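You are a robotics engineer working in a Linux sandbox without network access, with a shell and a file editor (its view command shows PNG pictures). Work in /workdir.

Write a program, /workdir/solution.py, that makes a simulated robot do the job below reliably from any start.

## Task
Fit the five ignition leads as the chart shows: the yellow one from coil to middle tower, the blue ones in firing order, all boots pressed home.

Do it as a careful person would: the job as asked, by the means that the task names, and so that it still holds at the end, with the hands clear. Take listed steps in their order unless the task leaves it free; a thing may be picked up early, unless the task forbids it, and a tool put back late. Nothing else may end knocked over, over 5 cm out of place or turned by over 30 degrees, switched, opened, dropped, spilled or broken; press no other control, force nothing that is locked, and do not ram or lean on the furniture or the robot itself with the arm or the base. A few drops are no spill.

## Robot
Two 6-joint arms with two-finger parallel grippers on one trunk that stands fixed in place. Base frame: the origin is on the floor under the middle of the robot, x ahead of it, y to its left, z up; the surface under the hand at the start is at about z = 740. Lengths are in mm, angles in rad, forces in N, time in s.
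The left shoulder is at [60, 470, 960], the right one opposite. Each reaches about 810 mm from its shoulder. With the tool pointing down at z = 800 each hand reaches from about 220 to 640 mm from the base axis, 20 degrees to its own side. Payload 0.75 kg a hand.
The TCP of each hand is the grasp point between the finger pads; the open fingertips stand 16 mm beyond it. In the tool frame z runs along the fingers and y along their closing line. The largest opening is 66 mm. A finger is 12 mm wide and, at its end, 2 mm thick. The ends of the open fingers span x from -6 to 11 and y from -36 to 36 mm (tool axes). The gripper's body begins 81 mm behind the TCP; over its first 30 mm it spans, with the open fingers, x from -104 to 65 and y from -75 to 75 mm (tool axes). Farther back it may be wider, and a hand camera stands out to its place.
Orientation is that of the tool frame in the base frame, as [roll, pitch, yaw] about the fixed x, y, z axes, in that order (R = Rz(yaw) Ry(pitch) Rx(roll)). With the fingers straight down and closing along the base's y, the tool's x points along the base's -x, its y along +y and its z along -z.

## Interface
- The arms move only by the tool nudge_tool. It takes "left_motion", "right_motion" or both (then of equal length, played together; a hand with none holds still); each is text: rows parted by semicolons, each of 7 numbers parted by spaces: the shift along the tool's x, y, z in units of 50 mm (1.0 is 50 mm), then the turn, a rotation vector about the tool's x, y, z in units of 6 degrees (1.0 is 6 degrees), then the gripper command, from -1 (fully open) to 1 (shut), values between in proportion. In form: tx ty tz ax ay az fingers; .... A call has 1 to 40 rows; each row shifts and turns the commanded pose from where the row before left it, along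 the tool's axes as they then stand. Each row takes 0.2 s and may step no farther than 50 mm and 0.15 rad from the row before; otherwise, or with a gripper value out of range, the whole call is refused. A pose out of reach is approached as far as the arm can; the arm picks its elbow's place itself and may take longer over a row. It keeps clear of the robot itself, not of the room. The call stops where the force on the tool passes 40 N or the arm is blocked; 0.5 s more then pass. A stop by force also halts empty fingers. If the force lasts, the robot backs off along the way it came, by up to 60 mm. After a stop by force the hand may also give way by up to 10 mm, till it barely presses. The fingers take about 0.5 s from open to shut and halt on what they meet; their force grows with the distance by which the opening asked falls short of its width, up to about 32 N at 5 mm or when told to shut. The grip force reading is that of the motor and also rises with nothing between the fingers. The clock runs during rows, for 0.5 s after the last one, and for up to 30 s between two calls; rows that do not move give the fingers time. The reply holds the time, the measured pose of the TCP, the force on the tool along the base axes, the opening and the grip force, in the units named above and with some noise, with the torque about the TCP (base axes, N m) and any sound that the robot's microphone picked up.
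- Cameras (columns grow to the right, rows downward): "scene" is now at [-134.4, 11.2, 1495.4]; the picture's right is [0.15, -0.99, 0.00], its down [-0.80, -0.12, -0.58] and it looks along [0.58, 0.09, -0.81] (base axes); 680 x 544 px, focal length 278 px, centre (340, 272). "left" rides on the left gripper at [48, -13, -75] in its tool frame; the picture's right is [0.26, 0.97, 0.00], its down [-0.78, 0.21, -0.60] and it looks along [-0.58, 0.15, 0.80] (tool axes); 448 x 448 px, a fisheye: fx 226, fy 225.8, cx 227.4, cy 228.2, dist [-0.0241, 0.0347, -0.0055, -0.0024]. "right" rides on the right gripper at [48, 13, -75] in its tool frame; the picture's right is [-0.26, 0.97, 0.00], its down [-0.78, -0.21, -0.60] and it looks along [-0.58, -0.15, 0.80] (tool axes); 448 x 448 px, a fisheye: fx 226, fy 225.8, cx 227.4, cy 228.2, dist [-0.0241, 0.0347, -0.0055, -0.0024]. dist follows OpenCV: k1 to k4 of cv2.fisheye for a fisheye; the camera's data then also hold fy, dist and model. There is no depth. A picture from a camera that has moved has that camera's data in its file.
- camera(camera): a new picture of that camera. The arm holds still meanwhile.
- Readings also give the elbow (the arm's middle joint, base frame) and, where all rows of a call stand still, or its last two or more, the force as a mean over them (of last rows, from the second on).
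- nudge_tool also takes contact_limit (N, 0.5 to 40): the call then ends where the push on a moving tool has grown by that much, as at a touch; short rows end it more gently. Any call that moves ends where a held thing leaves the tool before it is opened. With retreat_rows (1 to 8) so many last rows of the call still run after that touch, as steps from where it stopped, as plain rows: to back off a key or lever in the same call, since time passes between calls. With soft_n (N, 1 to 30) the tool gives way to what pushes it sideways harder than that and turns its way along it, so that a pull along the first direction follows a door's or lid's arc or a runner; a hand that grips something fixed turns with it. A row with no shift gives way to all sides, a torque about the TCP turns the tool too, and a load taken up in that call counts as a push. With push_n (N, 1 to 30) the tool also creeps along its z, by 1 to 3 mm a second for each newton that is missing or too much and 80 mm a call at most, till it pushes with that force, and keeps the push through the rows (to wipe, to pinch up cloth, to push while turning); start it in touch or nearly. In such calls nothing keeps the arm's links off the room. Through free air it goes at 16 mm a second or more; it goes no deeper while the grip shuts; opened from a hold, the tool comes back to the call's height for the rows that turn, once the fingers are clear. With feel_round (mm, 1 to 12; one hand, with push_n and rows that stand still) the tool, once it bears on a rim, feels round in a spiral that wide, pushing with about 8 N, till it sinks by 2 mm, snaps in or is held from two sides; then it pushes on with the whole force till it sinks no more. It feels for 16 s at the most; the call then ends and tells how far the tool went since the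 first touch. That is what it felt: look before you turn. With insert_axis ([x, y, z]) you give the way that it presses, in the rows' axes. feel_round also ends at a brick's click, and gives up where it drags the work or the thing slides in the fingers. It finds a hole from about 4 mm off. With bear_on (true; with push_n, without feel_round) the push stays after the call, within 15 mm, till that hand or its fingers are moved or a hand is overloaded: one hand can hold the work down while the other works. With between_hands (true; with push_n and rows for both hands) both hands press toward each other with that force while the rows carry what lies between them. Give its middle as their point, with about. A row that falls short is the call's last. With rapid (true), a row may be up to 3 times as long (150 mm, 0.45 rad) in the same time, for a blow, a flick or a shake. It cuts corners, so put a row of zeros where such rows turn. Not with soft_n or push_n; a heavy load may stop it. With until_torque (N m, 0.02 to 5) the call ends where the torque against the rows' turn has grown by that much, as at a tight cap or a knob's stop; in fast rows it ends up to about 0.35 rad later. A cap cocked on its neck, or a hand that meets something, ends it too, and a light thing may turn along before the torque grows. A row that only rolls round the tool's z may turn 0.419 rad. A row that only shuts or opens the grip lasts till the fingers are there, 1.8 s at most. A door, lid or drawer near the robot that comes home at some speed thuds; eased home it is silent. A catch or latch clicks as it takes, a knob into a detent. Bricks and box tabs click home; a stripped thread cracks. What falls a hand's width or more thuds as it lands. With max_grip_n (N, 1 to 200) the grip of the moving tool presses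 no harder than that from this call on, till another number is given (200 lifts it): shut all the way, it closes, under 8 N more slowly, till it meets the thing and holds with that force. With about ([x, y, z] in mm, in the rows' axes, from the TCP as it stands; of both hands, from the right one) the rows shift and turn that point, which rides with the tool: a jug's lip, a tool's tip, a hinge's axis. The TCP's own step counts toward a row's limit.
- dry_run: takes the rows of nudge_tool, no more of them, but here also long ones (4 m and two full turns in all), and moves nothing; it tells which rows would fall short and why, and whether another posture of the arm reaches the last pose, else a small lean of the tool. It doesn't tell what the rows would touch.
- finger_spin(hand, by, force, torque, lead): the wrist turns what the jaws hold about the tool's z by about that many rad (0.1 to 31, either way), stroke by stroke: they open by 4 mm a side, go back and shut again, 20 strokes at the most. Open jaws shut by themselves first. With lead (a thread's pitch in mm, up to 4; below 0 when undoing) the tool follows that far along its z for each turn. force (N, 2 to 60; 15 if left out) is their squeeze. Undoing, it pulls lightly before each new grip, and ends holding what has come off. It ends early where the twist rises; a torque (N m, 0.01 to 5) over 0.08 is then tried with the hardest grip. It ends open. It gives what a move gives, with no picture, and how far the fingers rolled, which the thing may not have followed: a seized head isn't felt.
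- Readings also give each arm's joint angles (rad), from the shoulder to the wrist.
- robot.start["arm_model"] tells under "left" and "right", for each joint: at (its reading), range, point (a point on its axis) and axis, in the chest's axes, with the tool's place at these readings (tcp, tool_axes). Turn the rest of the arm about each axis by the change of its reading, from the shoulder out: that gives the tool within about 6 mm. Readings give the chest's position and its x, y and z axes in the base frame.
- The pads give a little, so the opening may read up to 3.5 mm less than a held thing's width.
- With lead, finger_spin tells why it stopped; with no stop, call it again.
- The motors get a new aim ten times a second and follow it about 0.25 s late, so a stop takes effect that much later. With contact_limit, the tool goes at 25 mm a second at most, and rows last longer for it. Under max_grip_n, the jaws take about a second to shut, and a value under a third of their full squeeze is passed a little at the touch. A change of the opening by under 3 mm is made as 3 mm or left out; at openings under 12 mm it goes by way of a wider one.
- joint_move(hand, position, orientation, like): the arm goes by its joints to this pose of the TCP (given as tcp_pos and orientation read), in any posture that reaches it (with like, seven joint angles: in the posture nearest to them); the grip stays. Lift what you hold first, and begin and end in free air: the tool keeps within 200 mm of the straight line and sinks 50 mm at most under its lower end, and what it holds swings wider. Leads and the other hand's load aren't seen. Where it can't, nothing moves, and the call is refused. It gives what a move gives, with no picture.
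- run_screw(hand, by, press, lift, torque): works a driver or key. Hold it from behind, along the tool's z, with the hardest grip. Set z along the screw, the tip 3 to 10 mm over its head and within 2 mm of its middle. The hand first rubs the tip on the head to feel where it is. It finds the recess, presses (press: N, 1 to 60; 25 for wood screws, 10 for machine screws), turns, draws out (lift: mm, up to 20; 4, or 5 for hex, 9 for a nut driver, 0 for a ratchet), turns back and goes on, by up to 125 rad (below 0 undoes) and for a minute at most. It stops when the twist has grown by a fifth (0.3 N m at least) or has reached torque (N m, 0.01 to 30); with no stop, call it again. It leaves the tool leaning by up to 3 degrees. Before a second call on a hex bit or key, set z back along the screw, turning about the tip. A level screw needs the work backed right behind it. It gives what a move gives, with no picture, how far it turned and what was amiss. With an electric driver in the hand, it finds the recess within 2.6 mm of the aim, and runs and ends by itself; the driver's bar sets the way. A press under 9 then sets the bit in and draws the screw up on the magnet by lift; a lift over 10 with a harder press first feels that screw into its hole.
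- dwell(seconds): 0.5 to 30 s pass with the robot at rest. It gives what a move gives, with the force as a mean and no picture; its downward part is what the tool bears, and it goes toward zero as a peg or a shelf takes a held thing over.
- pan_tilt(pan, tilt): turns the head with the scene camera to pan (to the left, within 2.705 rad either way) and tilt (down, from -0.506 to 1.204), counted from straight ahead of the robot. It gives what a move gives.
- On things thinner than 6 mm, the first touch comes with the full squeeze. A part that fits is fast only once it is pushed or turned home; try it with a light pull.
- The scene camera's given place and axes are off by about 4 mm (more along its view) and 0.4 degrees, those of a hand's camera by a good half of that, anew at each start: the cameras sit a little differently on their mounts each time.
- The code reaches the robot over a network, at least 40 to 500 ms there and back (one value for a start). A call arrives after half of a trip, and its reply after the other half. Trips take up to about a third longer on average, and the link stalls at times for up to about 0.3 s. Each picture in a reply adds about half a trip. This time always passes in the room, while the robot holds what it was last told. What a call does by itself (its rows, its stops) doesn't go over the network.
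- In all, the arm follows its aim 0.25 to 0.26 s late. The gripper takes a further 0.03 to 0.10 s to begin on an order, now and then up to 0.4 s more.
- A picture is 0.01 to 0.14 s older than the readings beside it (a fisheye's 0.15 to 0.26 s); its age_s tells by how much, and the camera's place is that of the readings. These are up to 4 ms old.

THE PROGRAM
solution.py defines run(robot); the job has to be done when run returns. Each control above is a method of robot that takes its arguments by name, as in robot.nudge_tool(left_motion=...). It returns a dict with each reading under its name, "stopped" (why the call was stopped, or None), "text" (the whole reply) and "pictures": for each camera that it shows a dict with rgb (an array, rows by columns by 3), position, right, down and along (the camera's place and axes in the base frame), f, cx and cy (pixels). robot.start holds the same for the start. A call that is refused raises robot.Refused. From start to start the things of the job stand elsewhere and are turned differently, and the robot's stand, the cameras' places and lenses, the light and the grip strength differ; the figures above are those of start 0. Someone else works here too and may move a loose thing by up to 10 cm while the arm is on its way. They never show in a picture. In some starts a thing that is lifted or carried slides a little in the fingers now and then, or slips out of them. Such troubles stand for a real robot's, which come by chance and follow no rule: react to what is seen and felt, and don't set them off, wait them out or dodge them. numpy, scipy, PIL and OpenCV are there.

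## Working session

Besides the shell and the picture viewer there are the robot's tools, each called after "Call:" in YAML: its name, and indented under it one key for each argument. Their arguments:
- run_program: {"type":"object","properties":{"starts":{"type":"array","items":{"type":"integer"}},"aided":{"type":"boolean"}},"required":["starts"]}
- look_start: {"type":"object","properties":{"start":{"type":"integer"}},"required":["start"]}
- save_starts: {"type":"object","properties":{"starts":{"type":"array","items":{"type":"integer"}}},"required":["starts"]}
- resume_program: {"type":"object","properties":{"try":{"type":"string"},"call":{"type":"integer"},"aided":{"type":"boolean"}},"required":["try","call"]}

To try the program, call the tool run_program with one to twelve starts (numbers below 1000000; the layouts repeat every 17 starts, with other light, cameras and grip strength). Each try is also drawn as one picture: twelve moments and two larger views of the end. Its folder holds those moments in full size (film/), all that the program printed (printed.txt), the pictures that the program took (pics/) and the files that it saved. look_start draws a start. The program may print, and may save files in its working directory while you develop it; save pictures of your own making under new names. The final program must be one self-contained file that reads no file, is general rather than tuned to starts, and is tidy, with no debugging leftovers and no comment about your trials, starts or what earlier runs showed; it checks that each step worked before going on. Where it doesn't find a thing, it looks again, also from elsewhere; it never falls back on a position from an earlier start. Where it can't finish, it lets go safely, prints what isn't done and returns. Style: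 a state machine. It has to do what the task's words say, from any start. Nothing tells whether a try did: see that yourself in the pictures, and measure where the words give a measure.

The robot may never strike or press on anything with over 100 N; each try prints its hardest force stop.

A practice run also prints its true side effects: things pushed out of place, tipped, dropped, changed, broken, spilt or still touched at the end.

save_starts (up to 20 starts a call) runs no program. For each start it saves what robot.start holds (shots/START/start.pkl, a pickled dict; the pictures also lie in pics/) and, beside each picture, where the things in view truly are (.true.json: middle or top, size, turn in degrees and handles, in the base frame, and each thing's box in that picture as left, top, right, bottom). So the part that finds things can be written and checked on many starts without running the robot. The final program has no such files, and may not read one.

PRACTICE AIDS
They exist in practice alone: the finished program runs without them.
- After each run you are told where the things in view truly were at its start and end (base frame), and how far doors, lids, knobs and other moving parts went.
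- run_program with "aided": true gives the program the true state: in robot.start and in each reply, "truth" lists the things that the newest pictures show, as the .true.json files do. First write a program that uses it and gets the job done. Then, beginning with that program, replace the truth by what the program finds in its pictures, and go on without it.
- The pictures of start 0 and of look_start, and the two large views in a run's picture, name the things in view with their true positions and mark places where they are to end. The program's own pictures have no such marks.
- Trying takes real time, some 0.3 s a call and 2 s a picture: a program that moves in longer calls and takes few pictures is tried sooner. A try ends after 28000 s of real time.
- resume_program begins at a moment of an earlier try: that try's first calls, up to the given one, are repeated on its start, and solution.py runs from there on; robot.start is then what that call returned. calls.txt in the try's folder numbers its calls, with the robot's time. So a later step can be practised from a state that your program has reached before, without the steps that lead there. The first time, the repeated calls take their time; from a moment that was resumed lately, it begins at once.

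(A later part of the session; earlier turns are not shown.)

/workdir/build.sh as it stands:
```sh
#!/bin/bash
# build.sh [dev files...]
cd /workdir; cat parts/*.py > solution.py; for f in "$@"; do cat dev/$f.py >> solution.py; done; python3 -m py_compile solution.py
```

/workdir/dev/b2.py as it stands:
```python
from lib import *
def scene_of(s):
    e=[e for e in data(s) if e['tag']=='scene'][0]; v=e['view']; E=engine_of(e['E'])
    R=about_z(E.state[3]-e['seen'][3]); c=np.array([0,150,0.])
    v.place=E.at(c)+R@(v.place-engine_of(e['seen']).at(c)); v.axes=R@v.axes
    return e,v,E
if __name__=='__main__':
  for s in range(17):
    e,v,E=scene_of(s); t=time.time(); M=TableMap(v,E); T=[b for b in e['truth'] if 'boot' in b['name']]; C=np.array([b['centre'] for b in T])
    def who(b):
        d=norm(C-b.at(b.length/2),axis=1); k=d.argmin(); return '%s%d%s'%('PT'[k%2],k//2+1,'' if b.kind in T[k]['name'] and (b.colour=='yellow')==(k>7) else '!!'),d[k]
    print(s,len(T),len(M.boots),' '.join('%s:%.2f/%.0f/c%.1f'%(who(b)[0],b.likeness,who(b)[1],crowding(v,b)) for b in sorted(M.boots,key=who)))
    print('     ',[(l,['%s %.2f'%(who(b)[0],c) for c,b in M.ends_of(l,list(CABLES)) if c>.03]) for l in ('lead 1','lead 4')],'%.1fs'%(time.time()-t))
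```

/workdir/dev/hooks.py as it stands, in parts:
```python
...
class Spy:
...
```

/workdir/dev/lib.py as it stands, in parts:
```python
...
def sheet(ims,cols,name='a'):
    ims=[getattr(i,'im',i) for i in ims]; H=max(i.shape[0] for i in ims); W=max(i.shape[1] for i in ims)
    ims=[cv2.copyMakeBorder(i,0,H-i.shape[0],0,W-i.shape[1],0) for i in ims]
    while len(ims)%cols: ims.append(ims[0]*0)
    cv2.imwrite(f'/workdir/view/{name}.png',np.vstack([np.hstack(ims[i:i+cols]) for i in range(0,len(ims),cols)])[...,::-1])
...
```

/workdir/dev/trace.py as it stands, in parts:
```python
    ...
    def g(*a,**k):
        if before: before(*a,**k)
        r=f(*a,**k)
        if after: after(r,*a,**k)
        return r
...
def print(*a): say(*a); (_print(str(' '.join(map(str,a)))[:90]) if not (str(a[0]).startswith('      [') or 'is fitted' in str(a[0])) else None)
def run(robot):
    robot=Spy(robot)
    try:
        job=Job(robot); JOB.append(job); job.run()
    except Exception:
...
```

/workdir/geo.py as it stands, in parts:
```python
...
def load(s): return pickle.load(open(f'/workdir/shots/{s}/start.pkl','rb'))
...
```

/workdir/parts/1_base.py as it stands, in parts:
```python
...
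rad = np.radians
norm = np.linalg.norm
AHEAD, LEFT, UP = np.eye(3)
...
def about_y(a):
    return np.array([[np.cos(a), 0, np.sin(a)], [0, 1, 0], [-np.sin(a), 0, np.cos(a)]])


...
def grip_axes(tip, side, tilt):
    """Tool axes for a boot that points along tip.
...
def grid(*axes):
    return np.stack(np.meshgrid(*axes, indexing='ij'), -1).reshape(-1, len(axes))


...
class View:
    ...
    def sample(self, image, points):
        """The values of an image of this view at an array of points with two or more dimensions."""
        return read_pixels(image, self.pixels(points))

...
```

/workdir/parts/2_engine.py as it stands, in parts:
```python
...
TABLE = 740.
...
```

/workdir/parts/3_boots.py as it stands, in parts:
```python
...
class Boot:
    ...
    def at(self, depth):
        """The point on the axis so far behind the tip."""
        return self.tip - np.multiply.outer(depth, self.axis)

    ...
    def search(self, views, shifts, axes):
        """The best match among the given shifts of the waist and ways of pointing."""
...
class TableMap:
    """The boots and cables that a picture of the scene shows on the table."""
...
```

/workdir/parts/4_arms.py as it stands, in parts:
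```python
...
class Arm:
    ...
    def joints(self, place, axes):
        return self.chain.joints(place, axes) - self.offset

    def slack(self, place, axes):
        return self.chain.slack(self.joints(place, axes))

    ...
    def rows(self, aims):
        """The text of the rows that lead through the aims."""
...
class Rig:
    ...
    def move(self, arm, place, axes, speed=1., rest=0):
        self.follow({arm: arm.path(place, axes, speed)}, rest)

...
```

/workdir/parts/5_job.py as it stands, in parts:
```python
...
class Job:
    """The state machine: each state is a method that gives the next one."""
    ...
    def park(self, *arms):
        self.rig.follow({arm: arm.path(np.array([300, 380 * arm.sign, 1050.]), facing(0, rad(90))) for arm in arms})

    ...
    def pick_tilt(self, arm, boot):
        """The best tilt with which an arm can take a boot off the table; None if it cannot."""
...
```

```bash
cd /workdir/dev && cat > top.py <<'E'
from b2 import *
ims=[]
for s in map(int,sys.argv[1:]):
    e,v,E=scene_of(s)
    xs=np.arange(620,170,-1.5); ys=np.arange(700,-700,-1.5)
    P=grid(xs,ys,[744.]).reshape(len(xs),len(ys),3)
    im=np.clip(v.sample(v.rgb,P)*1.1,0,255).astype(np.uint8).copy()
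    cv2.putText(im,str(s),(3,20),0,.7,(255,255,0),2)
    T=[b for b in e['truth'] if 'boot' in b['name']]
    for k,b in enumerate(T):
        c=b['centre']; cv2.putText(im,'%s%d'%('PT'[k%2],k//2+1),(int((700-c[1])/1.5)-10,int((620-c[0])/1.5)-8),0,.4,(255,0,0),1)
    ims.append(im)
sheet(ims,2)
E
python3 top.py 0 1 2 3 4 5 6 7
```

```text
(no output)
```

View /workdir/view/a.png

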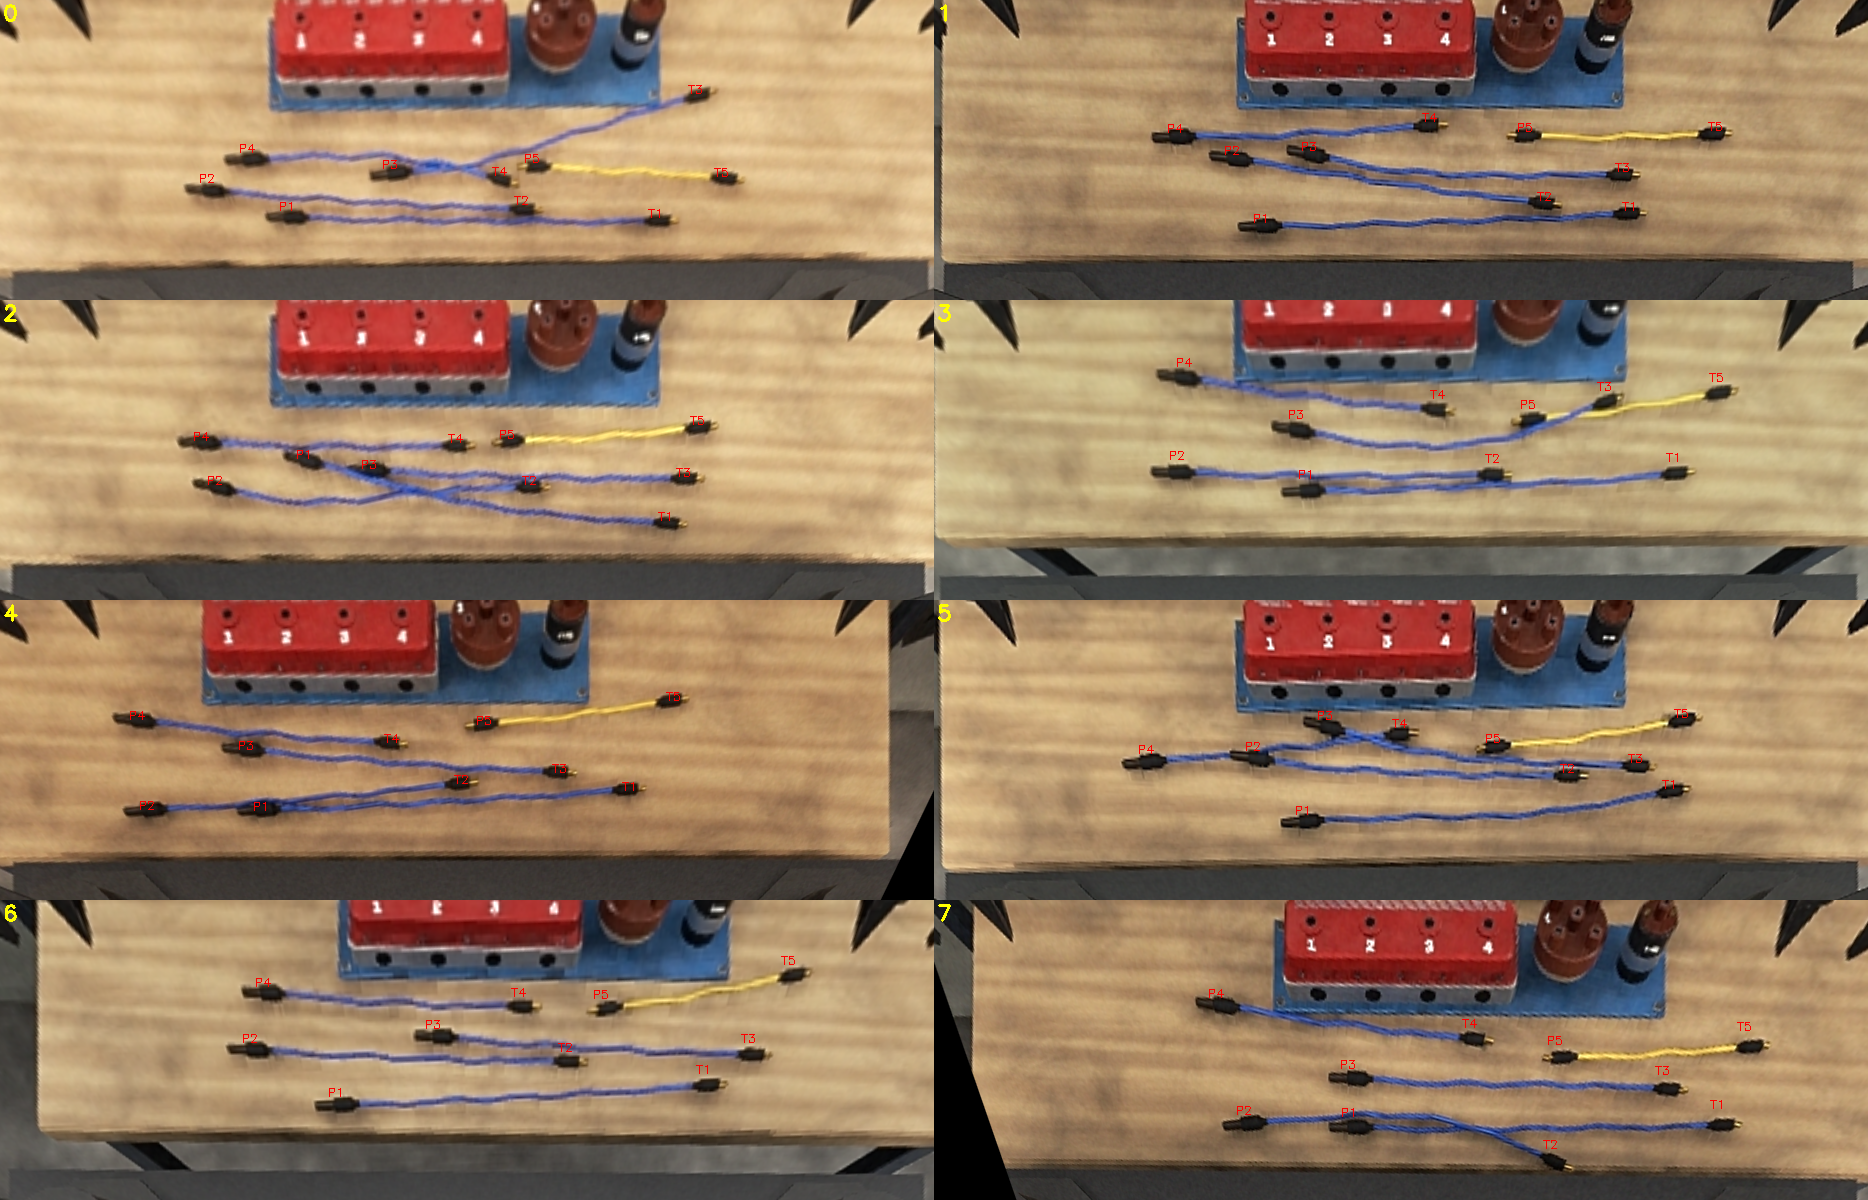

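```bash
cd /workdir/dev && python3 top.py 8 9 10 11 12 13 14 15 16
```

```text
(no output)
```

View /workdir/view/a.png

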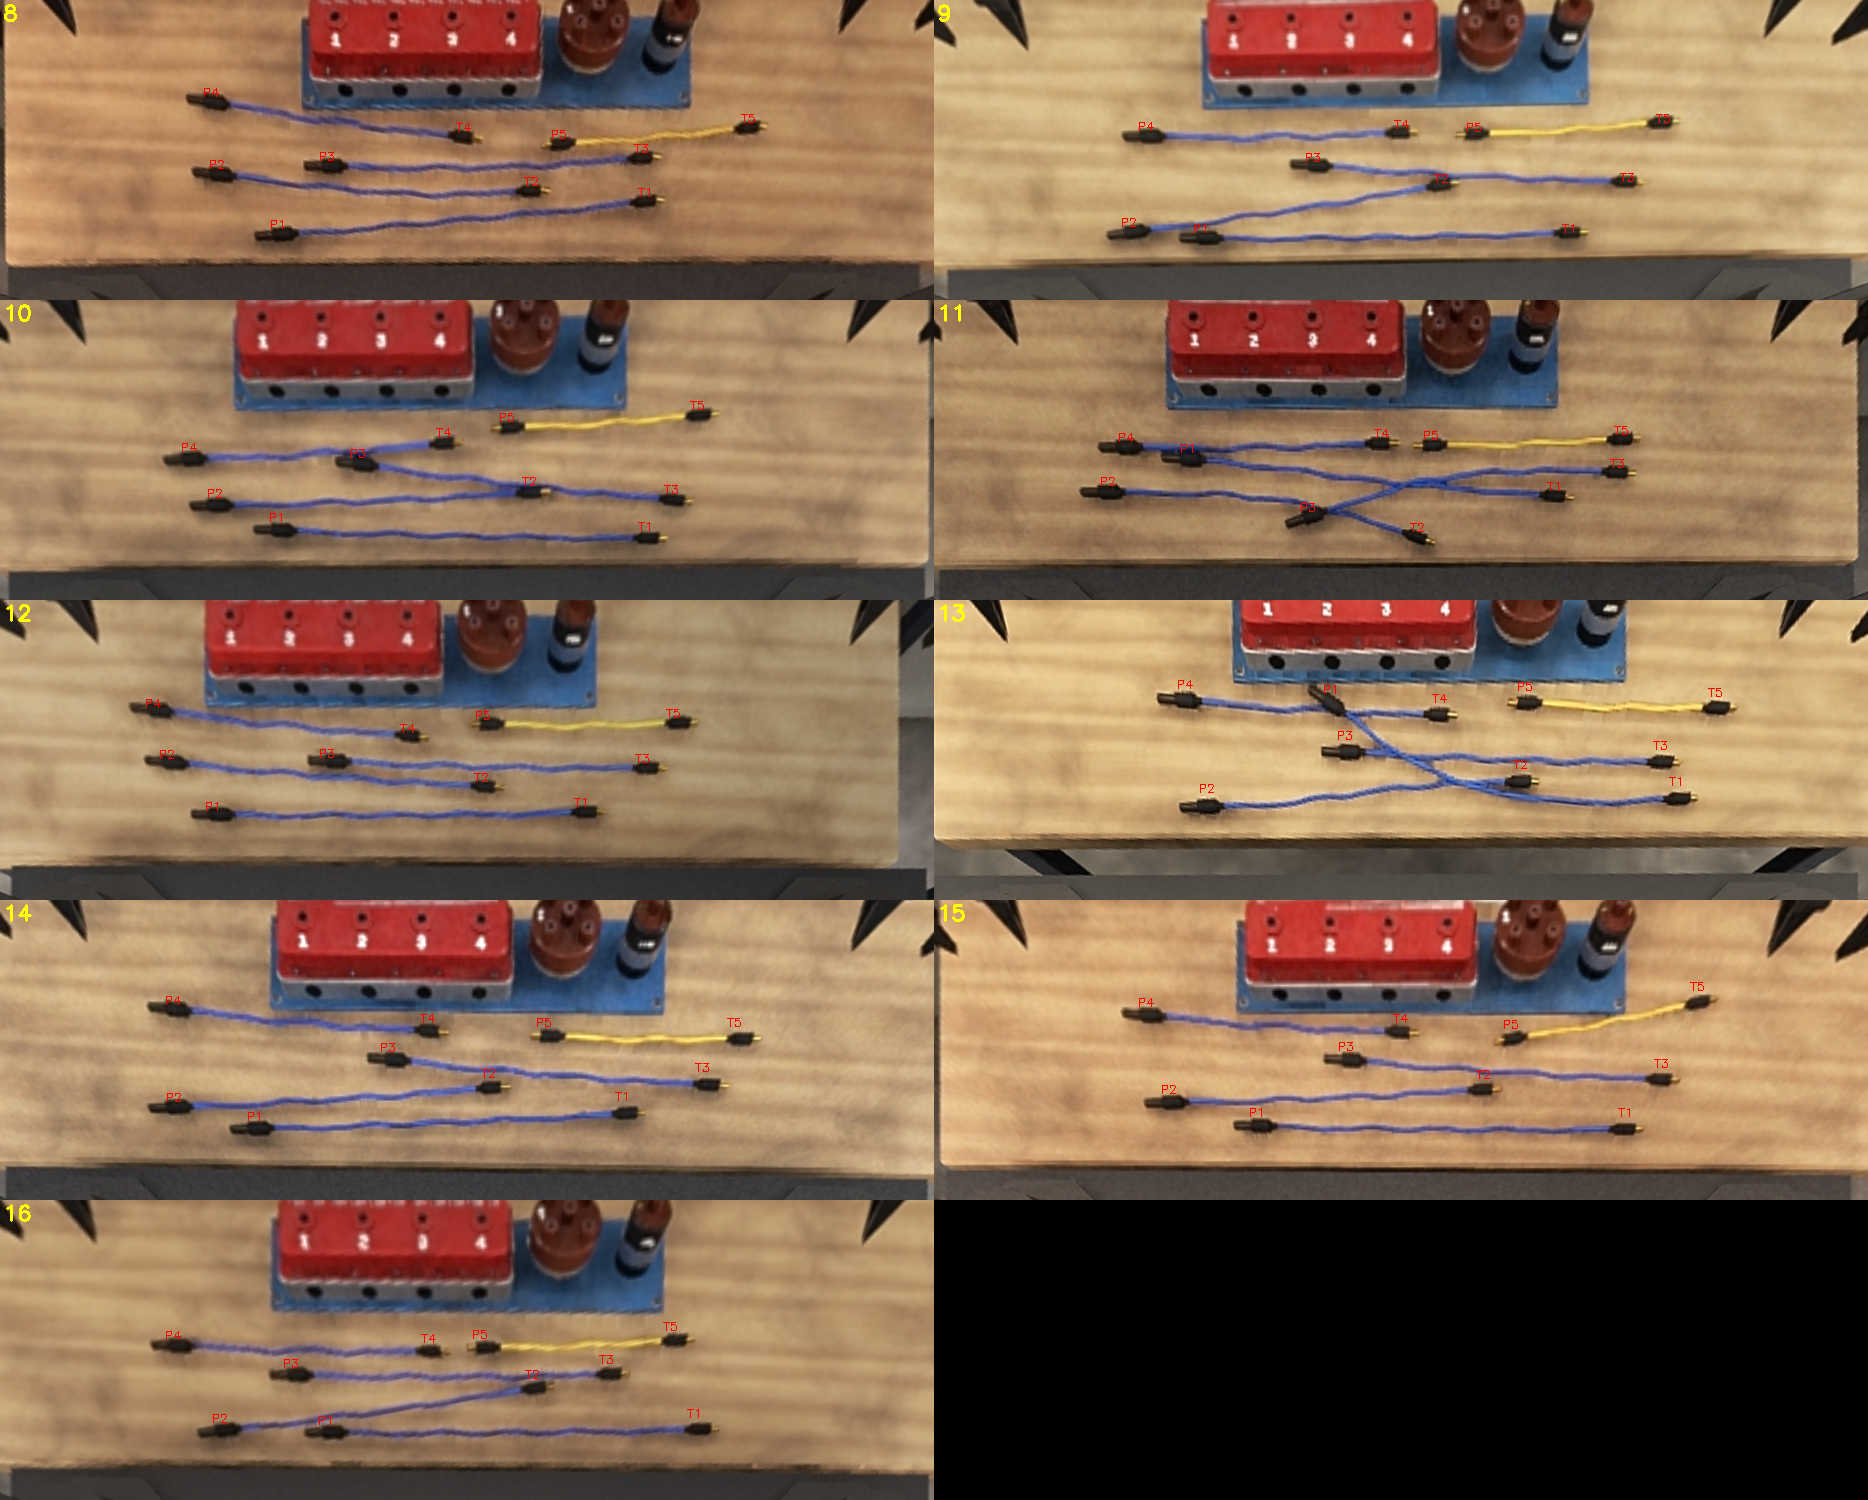

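```bash
cd /workdir/dev && cat > edge.py <<'E'
from b2 import *
class R: pass
for s in range(17):
    e,v,E=scene_of(s); M=TableMap(v,E)
    r=R(); r.start=pickle.load(open(f'/workdir/shots/{s}/start.pkl','rb')); J=Job(r); J.rig.engine=E
    T=[b for b in e['truth'] if 'boot' in b['name']]; C=np.array([b['centre'] for b in T])
    who=lambda b:(lambda k:'%s%d'%('PT'[k%2],k//2+1))(norm(C-b.at(b.length/2),axis=1).argmin())
    before = E.at(grid(np.arange(-250, -80, 10), np.arange(-250, 450, 10), [TABLE]))
    xs,ys=np.arange(170,330,2.),np.arange(-500,501,5.)
    P=grid(xs,ys,[740.]).reshape(len(xs),len(ys),3)
    c=v.sample(v.rgb,P)/np.median(v.sample(v.rgb,before),axis=0)
    wood=((c[...,0]>.7)&(abs(c[...,2]/c[...,0]-1)<.25)).astype(np.float32)
    edge=xs[(cv2.blur(wood,(41,3))>.6).argmax(0)]
    out=[]
    for b in M.boots:
        d=min(p[0]-np.interp(p[1],ys,edge) for p in (b.tip,b.at(b.length)))
        if d<62: out.append('%s d%.0f %s'%(who(b),d,[None if t is None else round(np.degrees(t)) for t in (J.pick_tilt(a,b) for a in J.rig.arms)]))
    print(s,E.state[:2].round(),edge[::50],round(E.state[0]-edge[80]),sorted(out))
E
python3 edge.py
```

```text
0 [ 527. -128.] [240. 238. 234. 228. 226.] 293 ['T1 d50 [None, 32]']
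1 [ 527. -177.] [240. 242. 238. 236. 240.] 287 ['P1 d42 [32, None]', 'T1 d55 [None, 32]']
2 [ 530. -129.] [242. 244. 242. 240. 242.] 288 ['T1 d35 [None, 32]']
3 [ 569. -176.] [270. 270. 270. 268. 268.] 299 ['P1 d57 [32, 32]']
4 [533. -27.] [246. 246. 246. 242. 242.] 287 ['P1 d57 [32, None]', 'P2 d55 [32, None]']
5 [ 525. -175.] [242. 240. 236. 232. 230.] 289 ['P1 d47 [32, 32]']
6 [ 568. -233.] [276. 272. 274. 278. 276.] 294 ['P1 d25 [32, None]']
7 [ 516. -235.] [224. 228. 228. 232. 234.] 288 ['P1 d48 [None, None]', 'P2 d45 [32, None]', 'T1 d56 [None, 32]', 'T2 d-12 [None, None]', 'T2 d-25 [None, None]']
8 [ 525. -177.] [236. 236. 234. 232. 232.] 291 ['P1 d28 [None, None]']
9 [ 528. -125.] [242. 240. 236. 234. 234.] 290 ['P1 d26 [None, None]', 'P2 d23 [32, None]', 'T1 d28 [None, None]']
10 [526. -77.] [236. 236. 234. 230. 228.] 292 ['P1 d42 [None, None]', 'T1 d24 [None, None]']
11 [528. -75.] [232. 232. 232. 234. 234.] 296 ['P3 d50 [32, 32]', 'T2 d20 [32, None]']
12 [528. -32.] [238. 238. 238. 236. 236.] 290 ['P1 d60 [32, None]']
13 [ 568. -174.] [270. 270. 268. 268. 266.] 300 ['P2 d32 [32, None]', 'T1 d50 [None, 32]']
14 [ 522. -131.] [224. 226. 230. 228. 234.] 294 ['P1 d36 [None, None]']
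15 [ 521. -177.] [224. 224. 224. 226. 228.] 297 ['P1 d54 [32, None]', 'T1 d52 [None, None]']
16 [ 523. -132.] [226. 228. 230. 232. 234.] 295 ['P1 d40 [None, None]', 'P2 d35 [None, None]', 'T1 d47 [None, None]']/workdir/dev/edge.py:12: RuntimeWarning: invalid value encountered in divide
  wood=((c[...,0]>.7)&(abs(c[...,2]/c[...,0]-1)<.25)).astype(np.float32)
```

```bash
cd /workdir && ls runs/025_start7/ runs/025_start7/film; grep -v "nudge miss" runs/025_start7/trace.txt | head -24 | cut -c1-150; sed -n 36,46p runs/025_start7/calls.txt | cut -c1-150
```

```text
runs/025_start7/:
calls.txt
film
film.png
log.pkl
pics
printed.txt
solution.py
trace.txt

runs/025_start7/film:
00_0s.png
01_79s.png
02_158s.png
03_267s.png
04_450s.png
05_546s.png
06_614s.png
07_741s.png
08_876s.png
09_990s.png
10_1055s.png
11_1151s.png
== survey ['lead 1'] call 0 t 0
== choose ['lead 1'] call 24 t 64.1
   chose right tower [ 280.5 -482.5  748.3] 32 bend 132
== pick ['lead 1'] call 26 t 65.1
   lying [ 283.06 -478.18  747.12] 0.91 crowd 0.03
   lying [ 283.52 -477.7   747.18] 0.95 crowd 0.06
   grip right 14.7 [ 1.38  0.   11.27] 33.9
== hang ['lead 1'] call 40 t 90.7
      [42] ['heard: thud, thud']
== catch ['lead 1'] call 44 t 106.3
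   watch [ 31.85 -11.62 -13.55] 1.0
   hung [ 32.93 -11.93 -13.79] [ 0.01 -0.02 -1.  ] 1.0 ([405.0, -52.0, 832.0], 155.0, 2)
   grip left 18.4 [1.05 0.   4.7 ] 33.3
== carry ['lead 1'] call 56 t 127.0
== seat_first ['lead 1'] call 58 t 133.5
   seat tower 1 0
   gauge [29.61 -1.05 20.24] 21.0 0.65
   spot tower 1 [(0.75, array([0.03, 0.3 , 0.  ]))]
   feel_in True nudges 35
   grip right 15.2 [2.58 0.   9.74] 21.0
   again 6
      [108] ['heard: snap']
   SEATED tower 1 right tip-hole along/side/z [ -1.92   1.28 -13.02] axis [ 0.01 -0.   -1.  ]
== seat_second ['lead 1'] call 113 t 210.1
36 83.8 s nudge_tool
37 85.0 s nudge_tool
38 86.3 s nudge_tool
39 88.2 s nudge_tool
40 90.7 s nudge_tool
41 95.9 s nudge_tool
42 104.7 s nudge_tool
43 106.3 s nudge_tool
44 106.5 s camera
45 112.0 s nudge_tool
46 112.2 s camera
```

```bash
cd /workdir
cat > dev/x6.py <<'E'

def run(robot):
    robot=Spy(robot); job=Job(robot); rig=job.rig; job.park(*rig.arms); out=[]
    for arm,ys in ((job.left,(400,250,100)),(job.right,(-480,-230))):
      for y in ys:
        arm.opening=31
        rig.move(arm,np.array([300,y,900.]),grip_axes(arm.sign*LEFT,-UP,rad(32)))
        for tilt,roll in ((32,0),(18,0),(32,10),(32,20),(0,0)):
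          line=[]
          for x in range(200,285,10):
            axes=grip_axes(arm.sign*LEFT,about_y(rad(roll))@-UP,rad(tilt)); p=np.array([x,y,746.])-axes@(2,0,10)
            if arm.slack(p,axes)<0: line.append('%d:lim'%x); continue
            qs=[arm.joints(p+h*UP,axes) for h in (150,100,60,40,30,20,10,0)]
            r=robot.r.dry_run(**{arm.side+'_motion':arm.rows(qs)})
            out.append((arm.side,y,tilt,roll,x,r['text']))
        job.park(arm)
    pickle.dump(out,open('dry.pkl','wb'))
E
./build.sh hooks x6
```

```text
(no output)
```

Call:
run_program:
  starts: [9]
  aided: true

```text
start 9: the program ran to its end; ended at 93 s after 233 calls; force stops 0; side effects: none; picture: runs/026_start9/film.png
truly, at the start (base frame, mm): blue plug lead middle [259.0, 16.0, 744.0]; plug boot middle [259.0, 297.0, 749.0], turned -180.0 degrees; tower boot middle [260.0, -258.0, 748.0], turned -180.0 degrees; blue plug lead middle [302.0, 166.0, 744.0]; plug boot middle [269.0, 405.0, 749.0], turned -172.0 degrees; tower boot middle [335.0, -65.0, 748.0], turned -172.0 degrees; blue plug lead middle [351.0, -110.0, 744.0]; plug boot middle [366.0, 130.0, 749.0], turned 176.0 degrees; tower boot middle [336.0, -344.0, 748.0], turned 176.0 degrees; blue plug lead middle [414.0, 184.0, 745.0]; plug boot middle [413.0, 380.0, 749.0], turned -180.0 degrees; tower boot middle [415.0, -5.0, 748.0], turned -180.0 degrees; yellow coil lead middle [418.0, -256.0, 745.0]; tower boot middle [411.0, -112.0, 748.0], turned -177.0 degrees; tower boot middle [425.0, -399.0, 748.0], turned -177.0 degrees
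truly, at the end (base frame, mm): blue plug lead middle [259.0, 16.0, 744.0]; plug boot middle [259.0, 297.0, 749.0], turned -180.0 degrees; tower boot middle [260.0, -258.0, 748.0], turned -180.0 degrees; blue plug lead middle [302.0, 166.0, 744.0]; plug boot middle [269.0, 405.0, 749.0], turned -172.0 degrees; tower boot middle [335.0, -65.0, 748.0], turned -172.0 degrees; blue plug lead middle [351.0, -110.0, 744.0]; plug boot middle [366.0, 130.0, 749.0], turned 176.0 degrees; tower boot middle [336.0, -344.0, 748.0], turned 176.0 degrees; blue plug lead middle [414.0, 184.0, 745.0]; plug boot middle [413.0, 380.0, 749.0], turned -180.0 degrees; tower boot middle [415.0, -5.0, 748.0], turned -180.0 degrees; yellow coil lead middle [418.0, -256.0, 745.0]; tower boot middle [411.0, -112.0, 748.0], turned -177.0 degrees; tower boot middle [425.0, -399.0, 748.0], turned -177.0 degrees
```

```bash
cd /workdir && python3 - <<'E'
import pickle,collections
o=pickle.load(open('runs/026_start9/dry.pkl','rb'))
print(len(o)); print(o[0]); print(o[-1])
c=collections.Counter(t[5][:60] for t in o); print(c.most_common(8))
E
```

```text
222
('left', 400, 32, 0, 200, "left hand would fall short: row 3, 4, 5, 6, 7, 8 (row 3: the arm would meet the robot's body; short by 25.0 mm and 0.0 rad; no clear posture reaches the last pose from here)")
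('right', -230, 0, 0, 280, 'every row is in reach')
[('every row is in reach', 107), ('left hand would fall short: row 3, 4, 5, 6, 7, 8 (row 3: the', 16), ('left hand would fall short: row 8 (row 8: the arm would meet', 16), ('right hand would fall short: row 3, 4, 5, 6, 7, 8 (row 3: th', 16), ('left hand would fall short: row 6, 7, 8 (row 6: the arm woul', 13), ('left hand would fall short: row 7, 8 (row 7: the arm would m', 13), ('left hand would fall short: row 4, 5, 6, 7, 8 (row 4: the ar', 10), ('right hand would fall short: row 7, 8 (row 7: the arm would ', 8)]
```

```bash
cd /workdir && python3 - <<'E'
import pickle,collections,re
o=pickle.load(open('runs/026_start9/dry.pkl','rb'))
H=(150,100,60,40,30,20,10,0)
d=collections.defaultdict(list)
for side,y,tilt,roll,x,t in o:
    m=re.search(r'\(row (\d): ([^;]*); short by ([\d.]+)',t)
    d[side,y,tilt,roll].append('%d:%s'%(x,'ok' if not m else '%d+%s%s'%(H[int(m[1])-1],m[3][:-2],'' if 'body' in m[2] else m[2][:20])))
for k,v in d.items(): print(k,' '.join(v))
E
```

```text
('left', 400, 32, 0) 200:60+25 210:60+9 220:20+10 230:20+10 240:20+10 250:20+7 260:ok 270:ok 280:ok
('left', 400, 18, 0) 200:60+21 210:40+22 220:10+7 230:10+6 240:10+6 250:10+5 260:ok 270:ok 280:ok
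('left', 400, 32, 10) 200:60+17 210:40+14 220:10+10 230:10+8 240:ok 250:ok 260:ok 270:ok 280:ok
('left', 400, 32, 20) 200:60+4 210:0+11 220:0+8 230:ok 240:ok 250:ok 260:ok 270:ok 280:ok
('left', 400, 0, 0) 210:60+15 220:60+4 230:40+5 240:0+7 250:0+5 260:ok 270:ok 280:ok
('left', 250, 32, 0) 200:60+21 210:60+5 220:20+6 230:20+6 240:20+6 250:20+4 260:ok 270:ok 280:ok
('left', 250, 18, 0) 200:60+18 210:40+18 220:10+4 230:10+4 240:10+4 250:0+12 260:ok 270:ok 280:ok
('left', 250, 32, 10) 200:60+13 210:20+4 220:10+7 230:10+5 240:ok 250:ok 260:ok 270:ok 280:ok
('left', 250, 32, 20) 200:40+19 210:0+9 220:0+5 230:ok 240:ok 250:ok 260:ok 270:ok 280:ok
('left', 250, 0, 0) 200:60+14 210:40+12 220:0+5 230:0+5 240:0+5 250:ok 260:ok 270:ok 280:ok
('left', 100, 32, 0) 200:60+18 210:40+24 220:20+4 230:20+4 240:20+4 250:10+11 260:ok 270:ok 280:ok
('left', 100, 18, 0) 200:60+14 210:40+16 220:0+12 230:0+12 240:0+12 250:0+8 260:ok 270:ok 280:ok
('left', 100, 32, 10) 200:60+10 210:20+4 220:10+4 230:0+13 240:ok 250:ok 260:ok 270:ok 280:ok
('left', 100, 32, 20) 200:40+16 210:0+6 220:ok 230:ok 240:ok 250:ok 260:ok 270:ok 280:ok
('left', 100, 0, 0) 200:60+11 210:40+10 220:ok 230:ok 240:ok 250:ok 260:ok 270:ok 280:ok
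('right', -480, 32, 0) 200:100+14 210:100+4 220:60+35 230:60+21 240:40+13 250:20+7 260:ok 270:ok 280:ok
('right', -480, 18, 0) 200:100+8 210:60+36 220:60+29 230:60+16 240:40+14 250:10+6 260:ok 270:ok 280:ok
('right', -480, 32, 10) 200:60+34 210:60+21 220:60+5 230:10+8 240:ok 250:ok 260:ok 270:ok 280:ok
('right', -480, 32, 20) 200:60+9 210:40+7 220:0+8 230:ok 240:ok 250:ok 260:ok 270:ok 280:ok
('right', -480, 0, 0) 220:60+24 230:60+12 240:40+12 250:0+5 260:ok 270:ok 280:ok
('right', -230, 32, 0) 200:60+21 210:60+5 220:20+6 230:20+6 240:20+6 250:20+4 260:ok 270:ok 280:ok
('right', -230, 18, 0) 200:60+17 210:40+18 220:10+4 230:10+4 240:10+4 250:0+10 260:ok 270:ok 280:ok
('right', -230, 32, 10) 200:60+14 210:10+8 220:10+6 230:10+5 240:ok 250:ok 260:ok 270:ok 280:ok
('right', -230, 32, 20) 200:40+19 210:0+8 220:0+5 230:ok 240:ok 250:ok 260:ok 270:ok 280:ok
('right', -230, 0, 0) 200:60+14 210:40+12 220:0+5 230:0+5 240:0+4 250:ok 260:ok 270:ok 280:ok
```

```bash
cd /workdir
cat dev/hop.py; cat dev/g2.py | head -20; python3 dev/hop.py 025 | tail -40
```

```text
import sys,glob,re,numpy as np
np.set_printoptions(precision=2,suppress=True,linewidth=200)
R={'tower':[],'plug':[]}; C={}
for f in sorted(sum([glob.glob(f'/workdir/runs/{r}*/trace.txt') for r in sys.argv[1:]],[])):
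    cur=None; hops=[]
    for l in open(f):
        if l.startswith('   seat '): hole=' '.join(l.split()[1:-1]); cur=[]; hops=[]
        if cur is None: continue
        if 'nudge miss' in l:
            v=re.findall(r'\[([^\]]*)\]',l)
            if len(v)<3: continue
            if ' F 0 ' in l: hops.append(cur); cur=[]
            else: cur.append(np.array(v[2].split(),float))
        if 'SEATED' in l:
            inside=[p for p in cur if p[2]<-8]; c=np.median(inside,axis=0)[:2]; k='plug' if 'plug' in hole else 'tower'
            C.setdefault((k if hole!='coil' else 'coil',l.split('tip-hole')[0].split()[-1]),[]).append(c)
            for h in hops+[cur]:
                if len(h)>1: R[k].append([*(h[0][:2]-c),np.linalg.norm(h[0][:2]-c),-h[1][2],-h[-1][2]])
            cur=None
for k,v in R.items():
    v=np.array(v); print(k)
    for a,b in zip([0,.4,.7,1,1.3,1.7,2.2],[.4,.7,1,1.3,1.7,2.2,9]):
        m=(v[:,2]>=a)&(v[:,2]<b)
        if m.any(): print('  ',a,b,m.sum(),'in %.2f'%(v[m,4]>6.5).mean(),'stall',np.sort(v[m&(v[:,4]<6.5),4])[::3])
for k,v in C.items(): print(k,len(v),np.mean(v,0),np.std(v,0))
from lib import *
L=log(sys.argv[1]); S=[e for e in L if e['tag']=='held']
ims=[]
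def regauge(held,view):
    fits=[]
    for slide in (0,-4,4,-8,8):
        for lean in (0,-.2,.2):
            axis=about_y(lean)@held.axis
            start=Boot(held.kind,held.colour,held.waist+slide*held.axis+norm(held.tip-held.waist)*axis,axis)
            b=start.fit([view],[(s,LEFT,0,1.5) for s in (held.nose,held.length)],loose=3)
            fits.append((b.agreement(view),slide,lean,b))
    return fits
for i,e in enumerate(S):
    B=Boot(e['kind'],e['colour'],e['tip'],e['axis']); t=time.time(); F=regauge(B,e['view'])
    a,sl,le,b=max(F,key=lambda f:f[0])
    print(i,e['kind'],'old',B.tip,round(np.degrees(np.arctan2(B.axis[2],B.axis[0])),1),'%.2f'%B.agreement(e['view']),'same %.2f'%F[0][0],'best %.2f'%a,sl,le,b.tip,round(np.degrees(np.arctan2(b.axis[2],b.axis[0])),1),np.sort([f[0] for f in F])[::3],round(time.time()-t,1))
tower
   0 0.4 2 in 1.00 stall []
   0.4 0.7 2 in 1.00 stall []
   0.7 1 6 in 0.50 stall [1.61]
   1 1.3 9 in 0.67 stall [0.96]
   1.3 1.7 13 in 0.46 stall [0.46 2.15 5.21]
   1.7 2.2 16 in 0.19 stall [0.3  0.67 1.03 1.18 5.05]
   2.2 9 39 in 0.00 stall [-0.16  0.04  0.19  0.24  0.27  0.32  0.36  0.42  0.7   0.91  1.22  1.43  1.58]
plug
   0.4 0.7 2 in 1.00 stall []
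   0.7 1 1 in 1.00 stall []
   1 1.3 5 in 1.00 stall []
   1.3 1.7 3 in 1.00 stall []
   1.7 2.2 3 in 0.67 stall [1.7]
   2.2 9 5 in 0.20 stall [-0.49  1.24]
('tower', 'right') 18 [-1.14  0.33] [0.49 0.27]
('plug', 'left') 13 [-0.15 -0.27] [0.77 0.41]
('coil', 'right') 4 [-0.34 -0.67] [0.83 0.56]
('plug', 'right') 1 [-0.8   0.89] [0. 0.]
```

```bash
cd /workdir && cat > dev/hop2.py <<'E'
import sys,glob,re,numpy as np
np.set_printoptions(precision=1,suppress=True,linewidth=200)
D={}
for f in sorted(sum([glob.glob(f'/workdir/runs/{r}*/trace.txt') for r in sys.argv[1:]],[])):
    cur=None; hops=[]
    for l in open(f):
        if l.startswith('   seat '): hole=' '.join(l.split()[1:-1]); cur=[]; hops=[]; g=[]
        if cur is None: continue
        if l.startswith('   gauge'): g.append(' '.join(l.split()[-2:]))
        if 'nudge miss' in l:
            v=re.findall(r'\[([^\]]*)\]',l)
            if len(v)<3: continue
            if ' F 0 ' in l: hops.append(cur); cur=[]
            else: cur.append(np.array(v[2].split(),float))
        if 'feel_in True' in l:
            H=[h for h in hops+[cur] if len(h)>1]; k='plug' if 'plug' in hole else 'coil' if hole=='coil' else 'tower'
            D.setdefault(k,[]).append([*H[-1][0][:2],*H[-1][-1][:2],len(H),*H[0][0][:2]])
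            if k!='plug' and len(sys.argv)<3: print(f[14:-10],hole,len(H),'first',H[0][0][:2],'got in from',H[-1][0][:2],'to',H[-1][-1],g)
            cur=None
for k,v in D.items(): print(k,len(v),'entry',np.mean(v,0)[:2].round(2).tolist(),np.std(v,0)[:2],'inside',np.mean(v,0)[2:4].round(2).tolist(),np.std(v,0)[2:4],'hops',np.mean(v,0)[4].round(1),'first',np.mean(v,0)[5:],np.std(v,0)[5:])
E
python3 dev/hop2.py 025
```

```text
025_start13 tower 1 4 first [ 0.4 -0.8] got in from [ 0.6 -1.6] to [-1.   0.2 -7.6] ['28.7 0.68']
025_start13 tower 3 2 first [ 0.4 -0.7] got in from [ 0.1 -1.3] to [-0.7 -0.5 -8.1] ['28.8 0.64']
025_start13 middle tower 2 first [ 0.4 -1.3] got in from [0.1 0.4] to [-1.2  0.  -8.9] ['24.8 0.71']
025_start13 coil 4 first [0.5 0.4] got in from [-1.7  0.3] to [ -1.5   0.3 -12.5] ['31.4 0.71']
025_start13 tower 2 3 first [-0.1 -1.3] got in from [-1.7 -0.7] to [-1.7 -0.  -7.6] ['26.9 0.55']
025_start13 tower 4 9 first [0.8 0.2] got in from [-1.8 -1.6] to [-2.5  0.4 -9.4] ['30.7 0.62']
025_start3 tower 1 16 first [1.6 1. ] got in from [0.4 0.9] to [ -1.3   0.3 -10.7] ['28.7 0.77', '28.7 0.77']
025_start3 tower 3 2 first [1.7 1.3] got in from [-0.4 -0.8] to [ -1.   -0.3 -11.3] ['29.1 0.73']
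025_start3 middle tower 2 first [1.2 0. ] got in from [-0.2  1.4] to [ -1.2   0.1 -11.2] ['26.9 0.75']
025_start3 coil 1 first [ 0.9 -0.8] got in from [ 0.9 -0.8] to [  0.1  -0.6 -13. ] ['31.1 0.65']
025_start3 tower 2 4 first [1.5 1.9] got in from [-1.  -0.5] to [-1.8  0.2 -9. ] ['35.8 0.56']
025_start3 tower 4 6 first [ 1.6 -1.1] got in from [-0.9 -0.1] to [ -1.2   0.1 -12.4] ['30.4 0.58']
025_start6 tower 1 13 first [0.6 1.9] got in from [0.2 0.3] to [ -1.7   0.8 -12. ] ['29.2 0.68', '30.0 0.69']
025_start6 tower 3 2 first [-0.3  1. ] got in from [ 0.4 -0.1] to [ -1.5   0.5 -10.9] ['23.2 0.73']
025_start6 middle tower 1 first [ 0.1 -0.3] got in from [ 0.1 -0.3] to [ -1.4   0.4 -10. ] ['29.5 0.73']
025_start6 coil 1 first [-1.4  0.6] got in from [-1.4  0.6] to [ -0.9  -0.2 -10.1] ['32.1 0.72']
025_start6 tower 2 4 first [ 0.1 -0.3] got in from [-0.1  0.3] to [ -1.4   0.4 -13.3] ['27.7 0.77']
025_start6 tower 4 3 first [0.1 0.5] got in from [0.1 1.1] to [ -2.1   0.4 -12.6] ['31.5 0.66']
025_start7 tower 1 5 first [0.7 1.5] got in from [-1.2 -0.4] to [-2.1  0.1 -9.4] ['21.0 0.65']
025_start7 tower 3 1 first [-0.4  0.8] got in from [-0.4  0.8] to [-0.6  0.3 -8.8] ['25.9 0.7']
025_start7 middle tower 1 first [-0.1  0.6] got in from [-0.1  0.6] to [-1.2  0.1 -9.9] ['27.4 0.69']
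025_start7 coil 1 first [ 1.8 -1.6] got in from [ 1.8 -1.6] to [  0.2  -1.1 -12.1] ['33.7 0.7']
tower 18 entry [-0.32, -0.09] [0.7 0.9] inside [-1.42, 0.19] [0.5 0.3] hops 4.4 first [0.6 0.3] [0.7 1. ]
plug 14 entry [0.03, 0.09] [0.7 0.8] inside [-0.37, -0.22] [0.7 0.5] hops 1.4 first [ 0.3 -0.4] [1.  1.3]
coil 4 entry [-0.11, -0.35] [1.5 0.9] inside [-0.53, -0.41] [0.7 0.5] hops 1.8 first [ 0.5 -0.3] [1.1 0.9]
```

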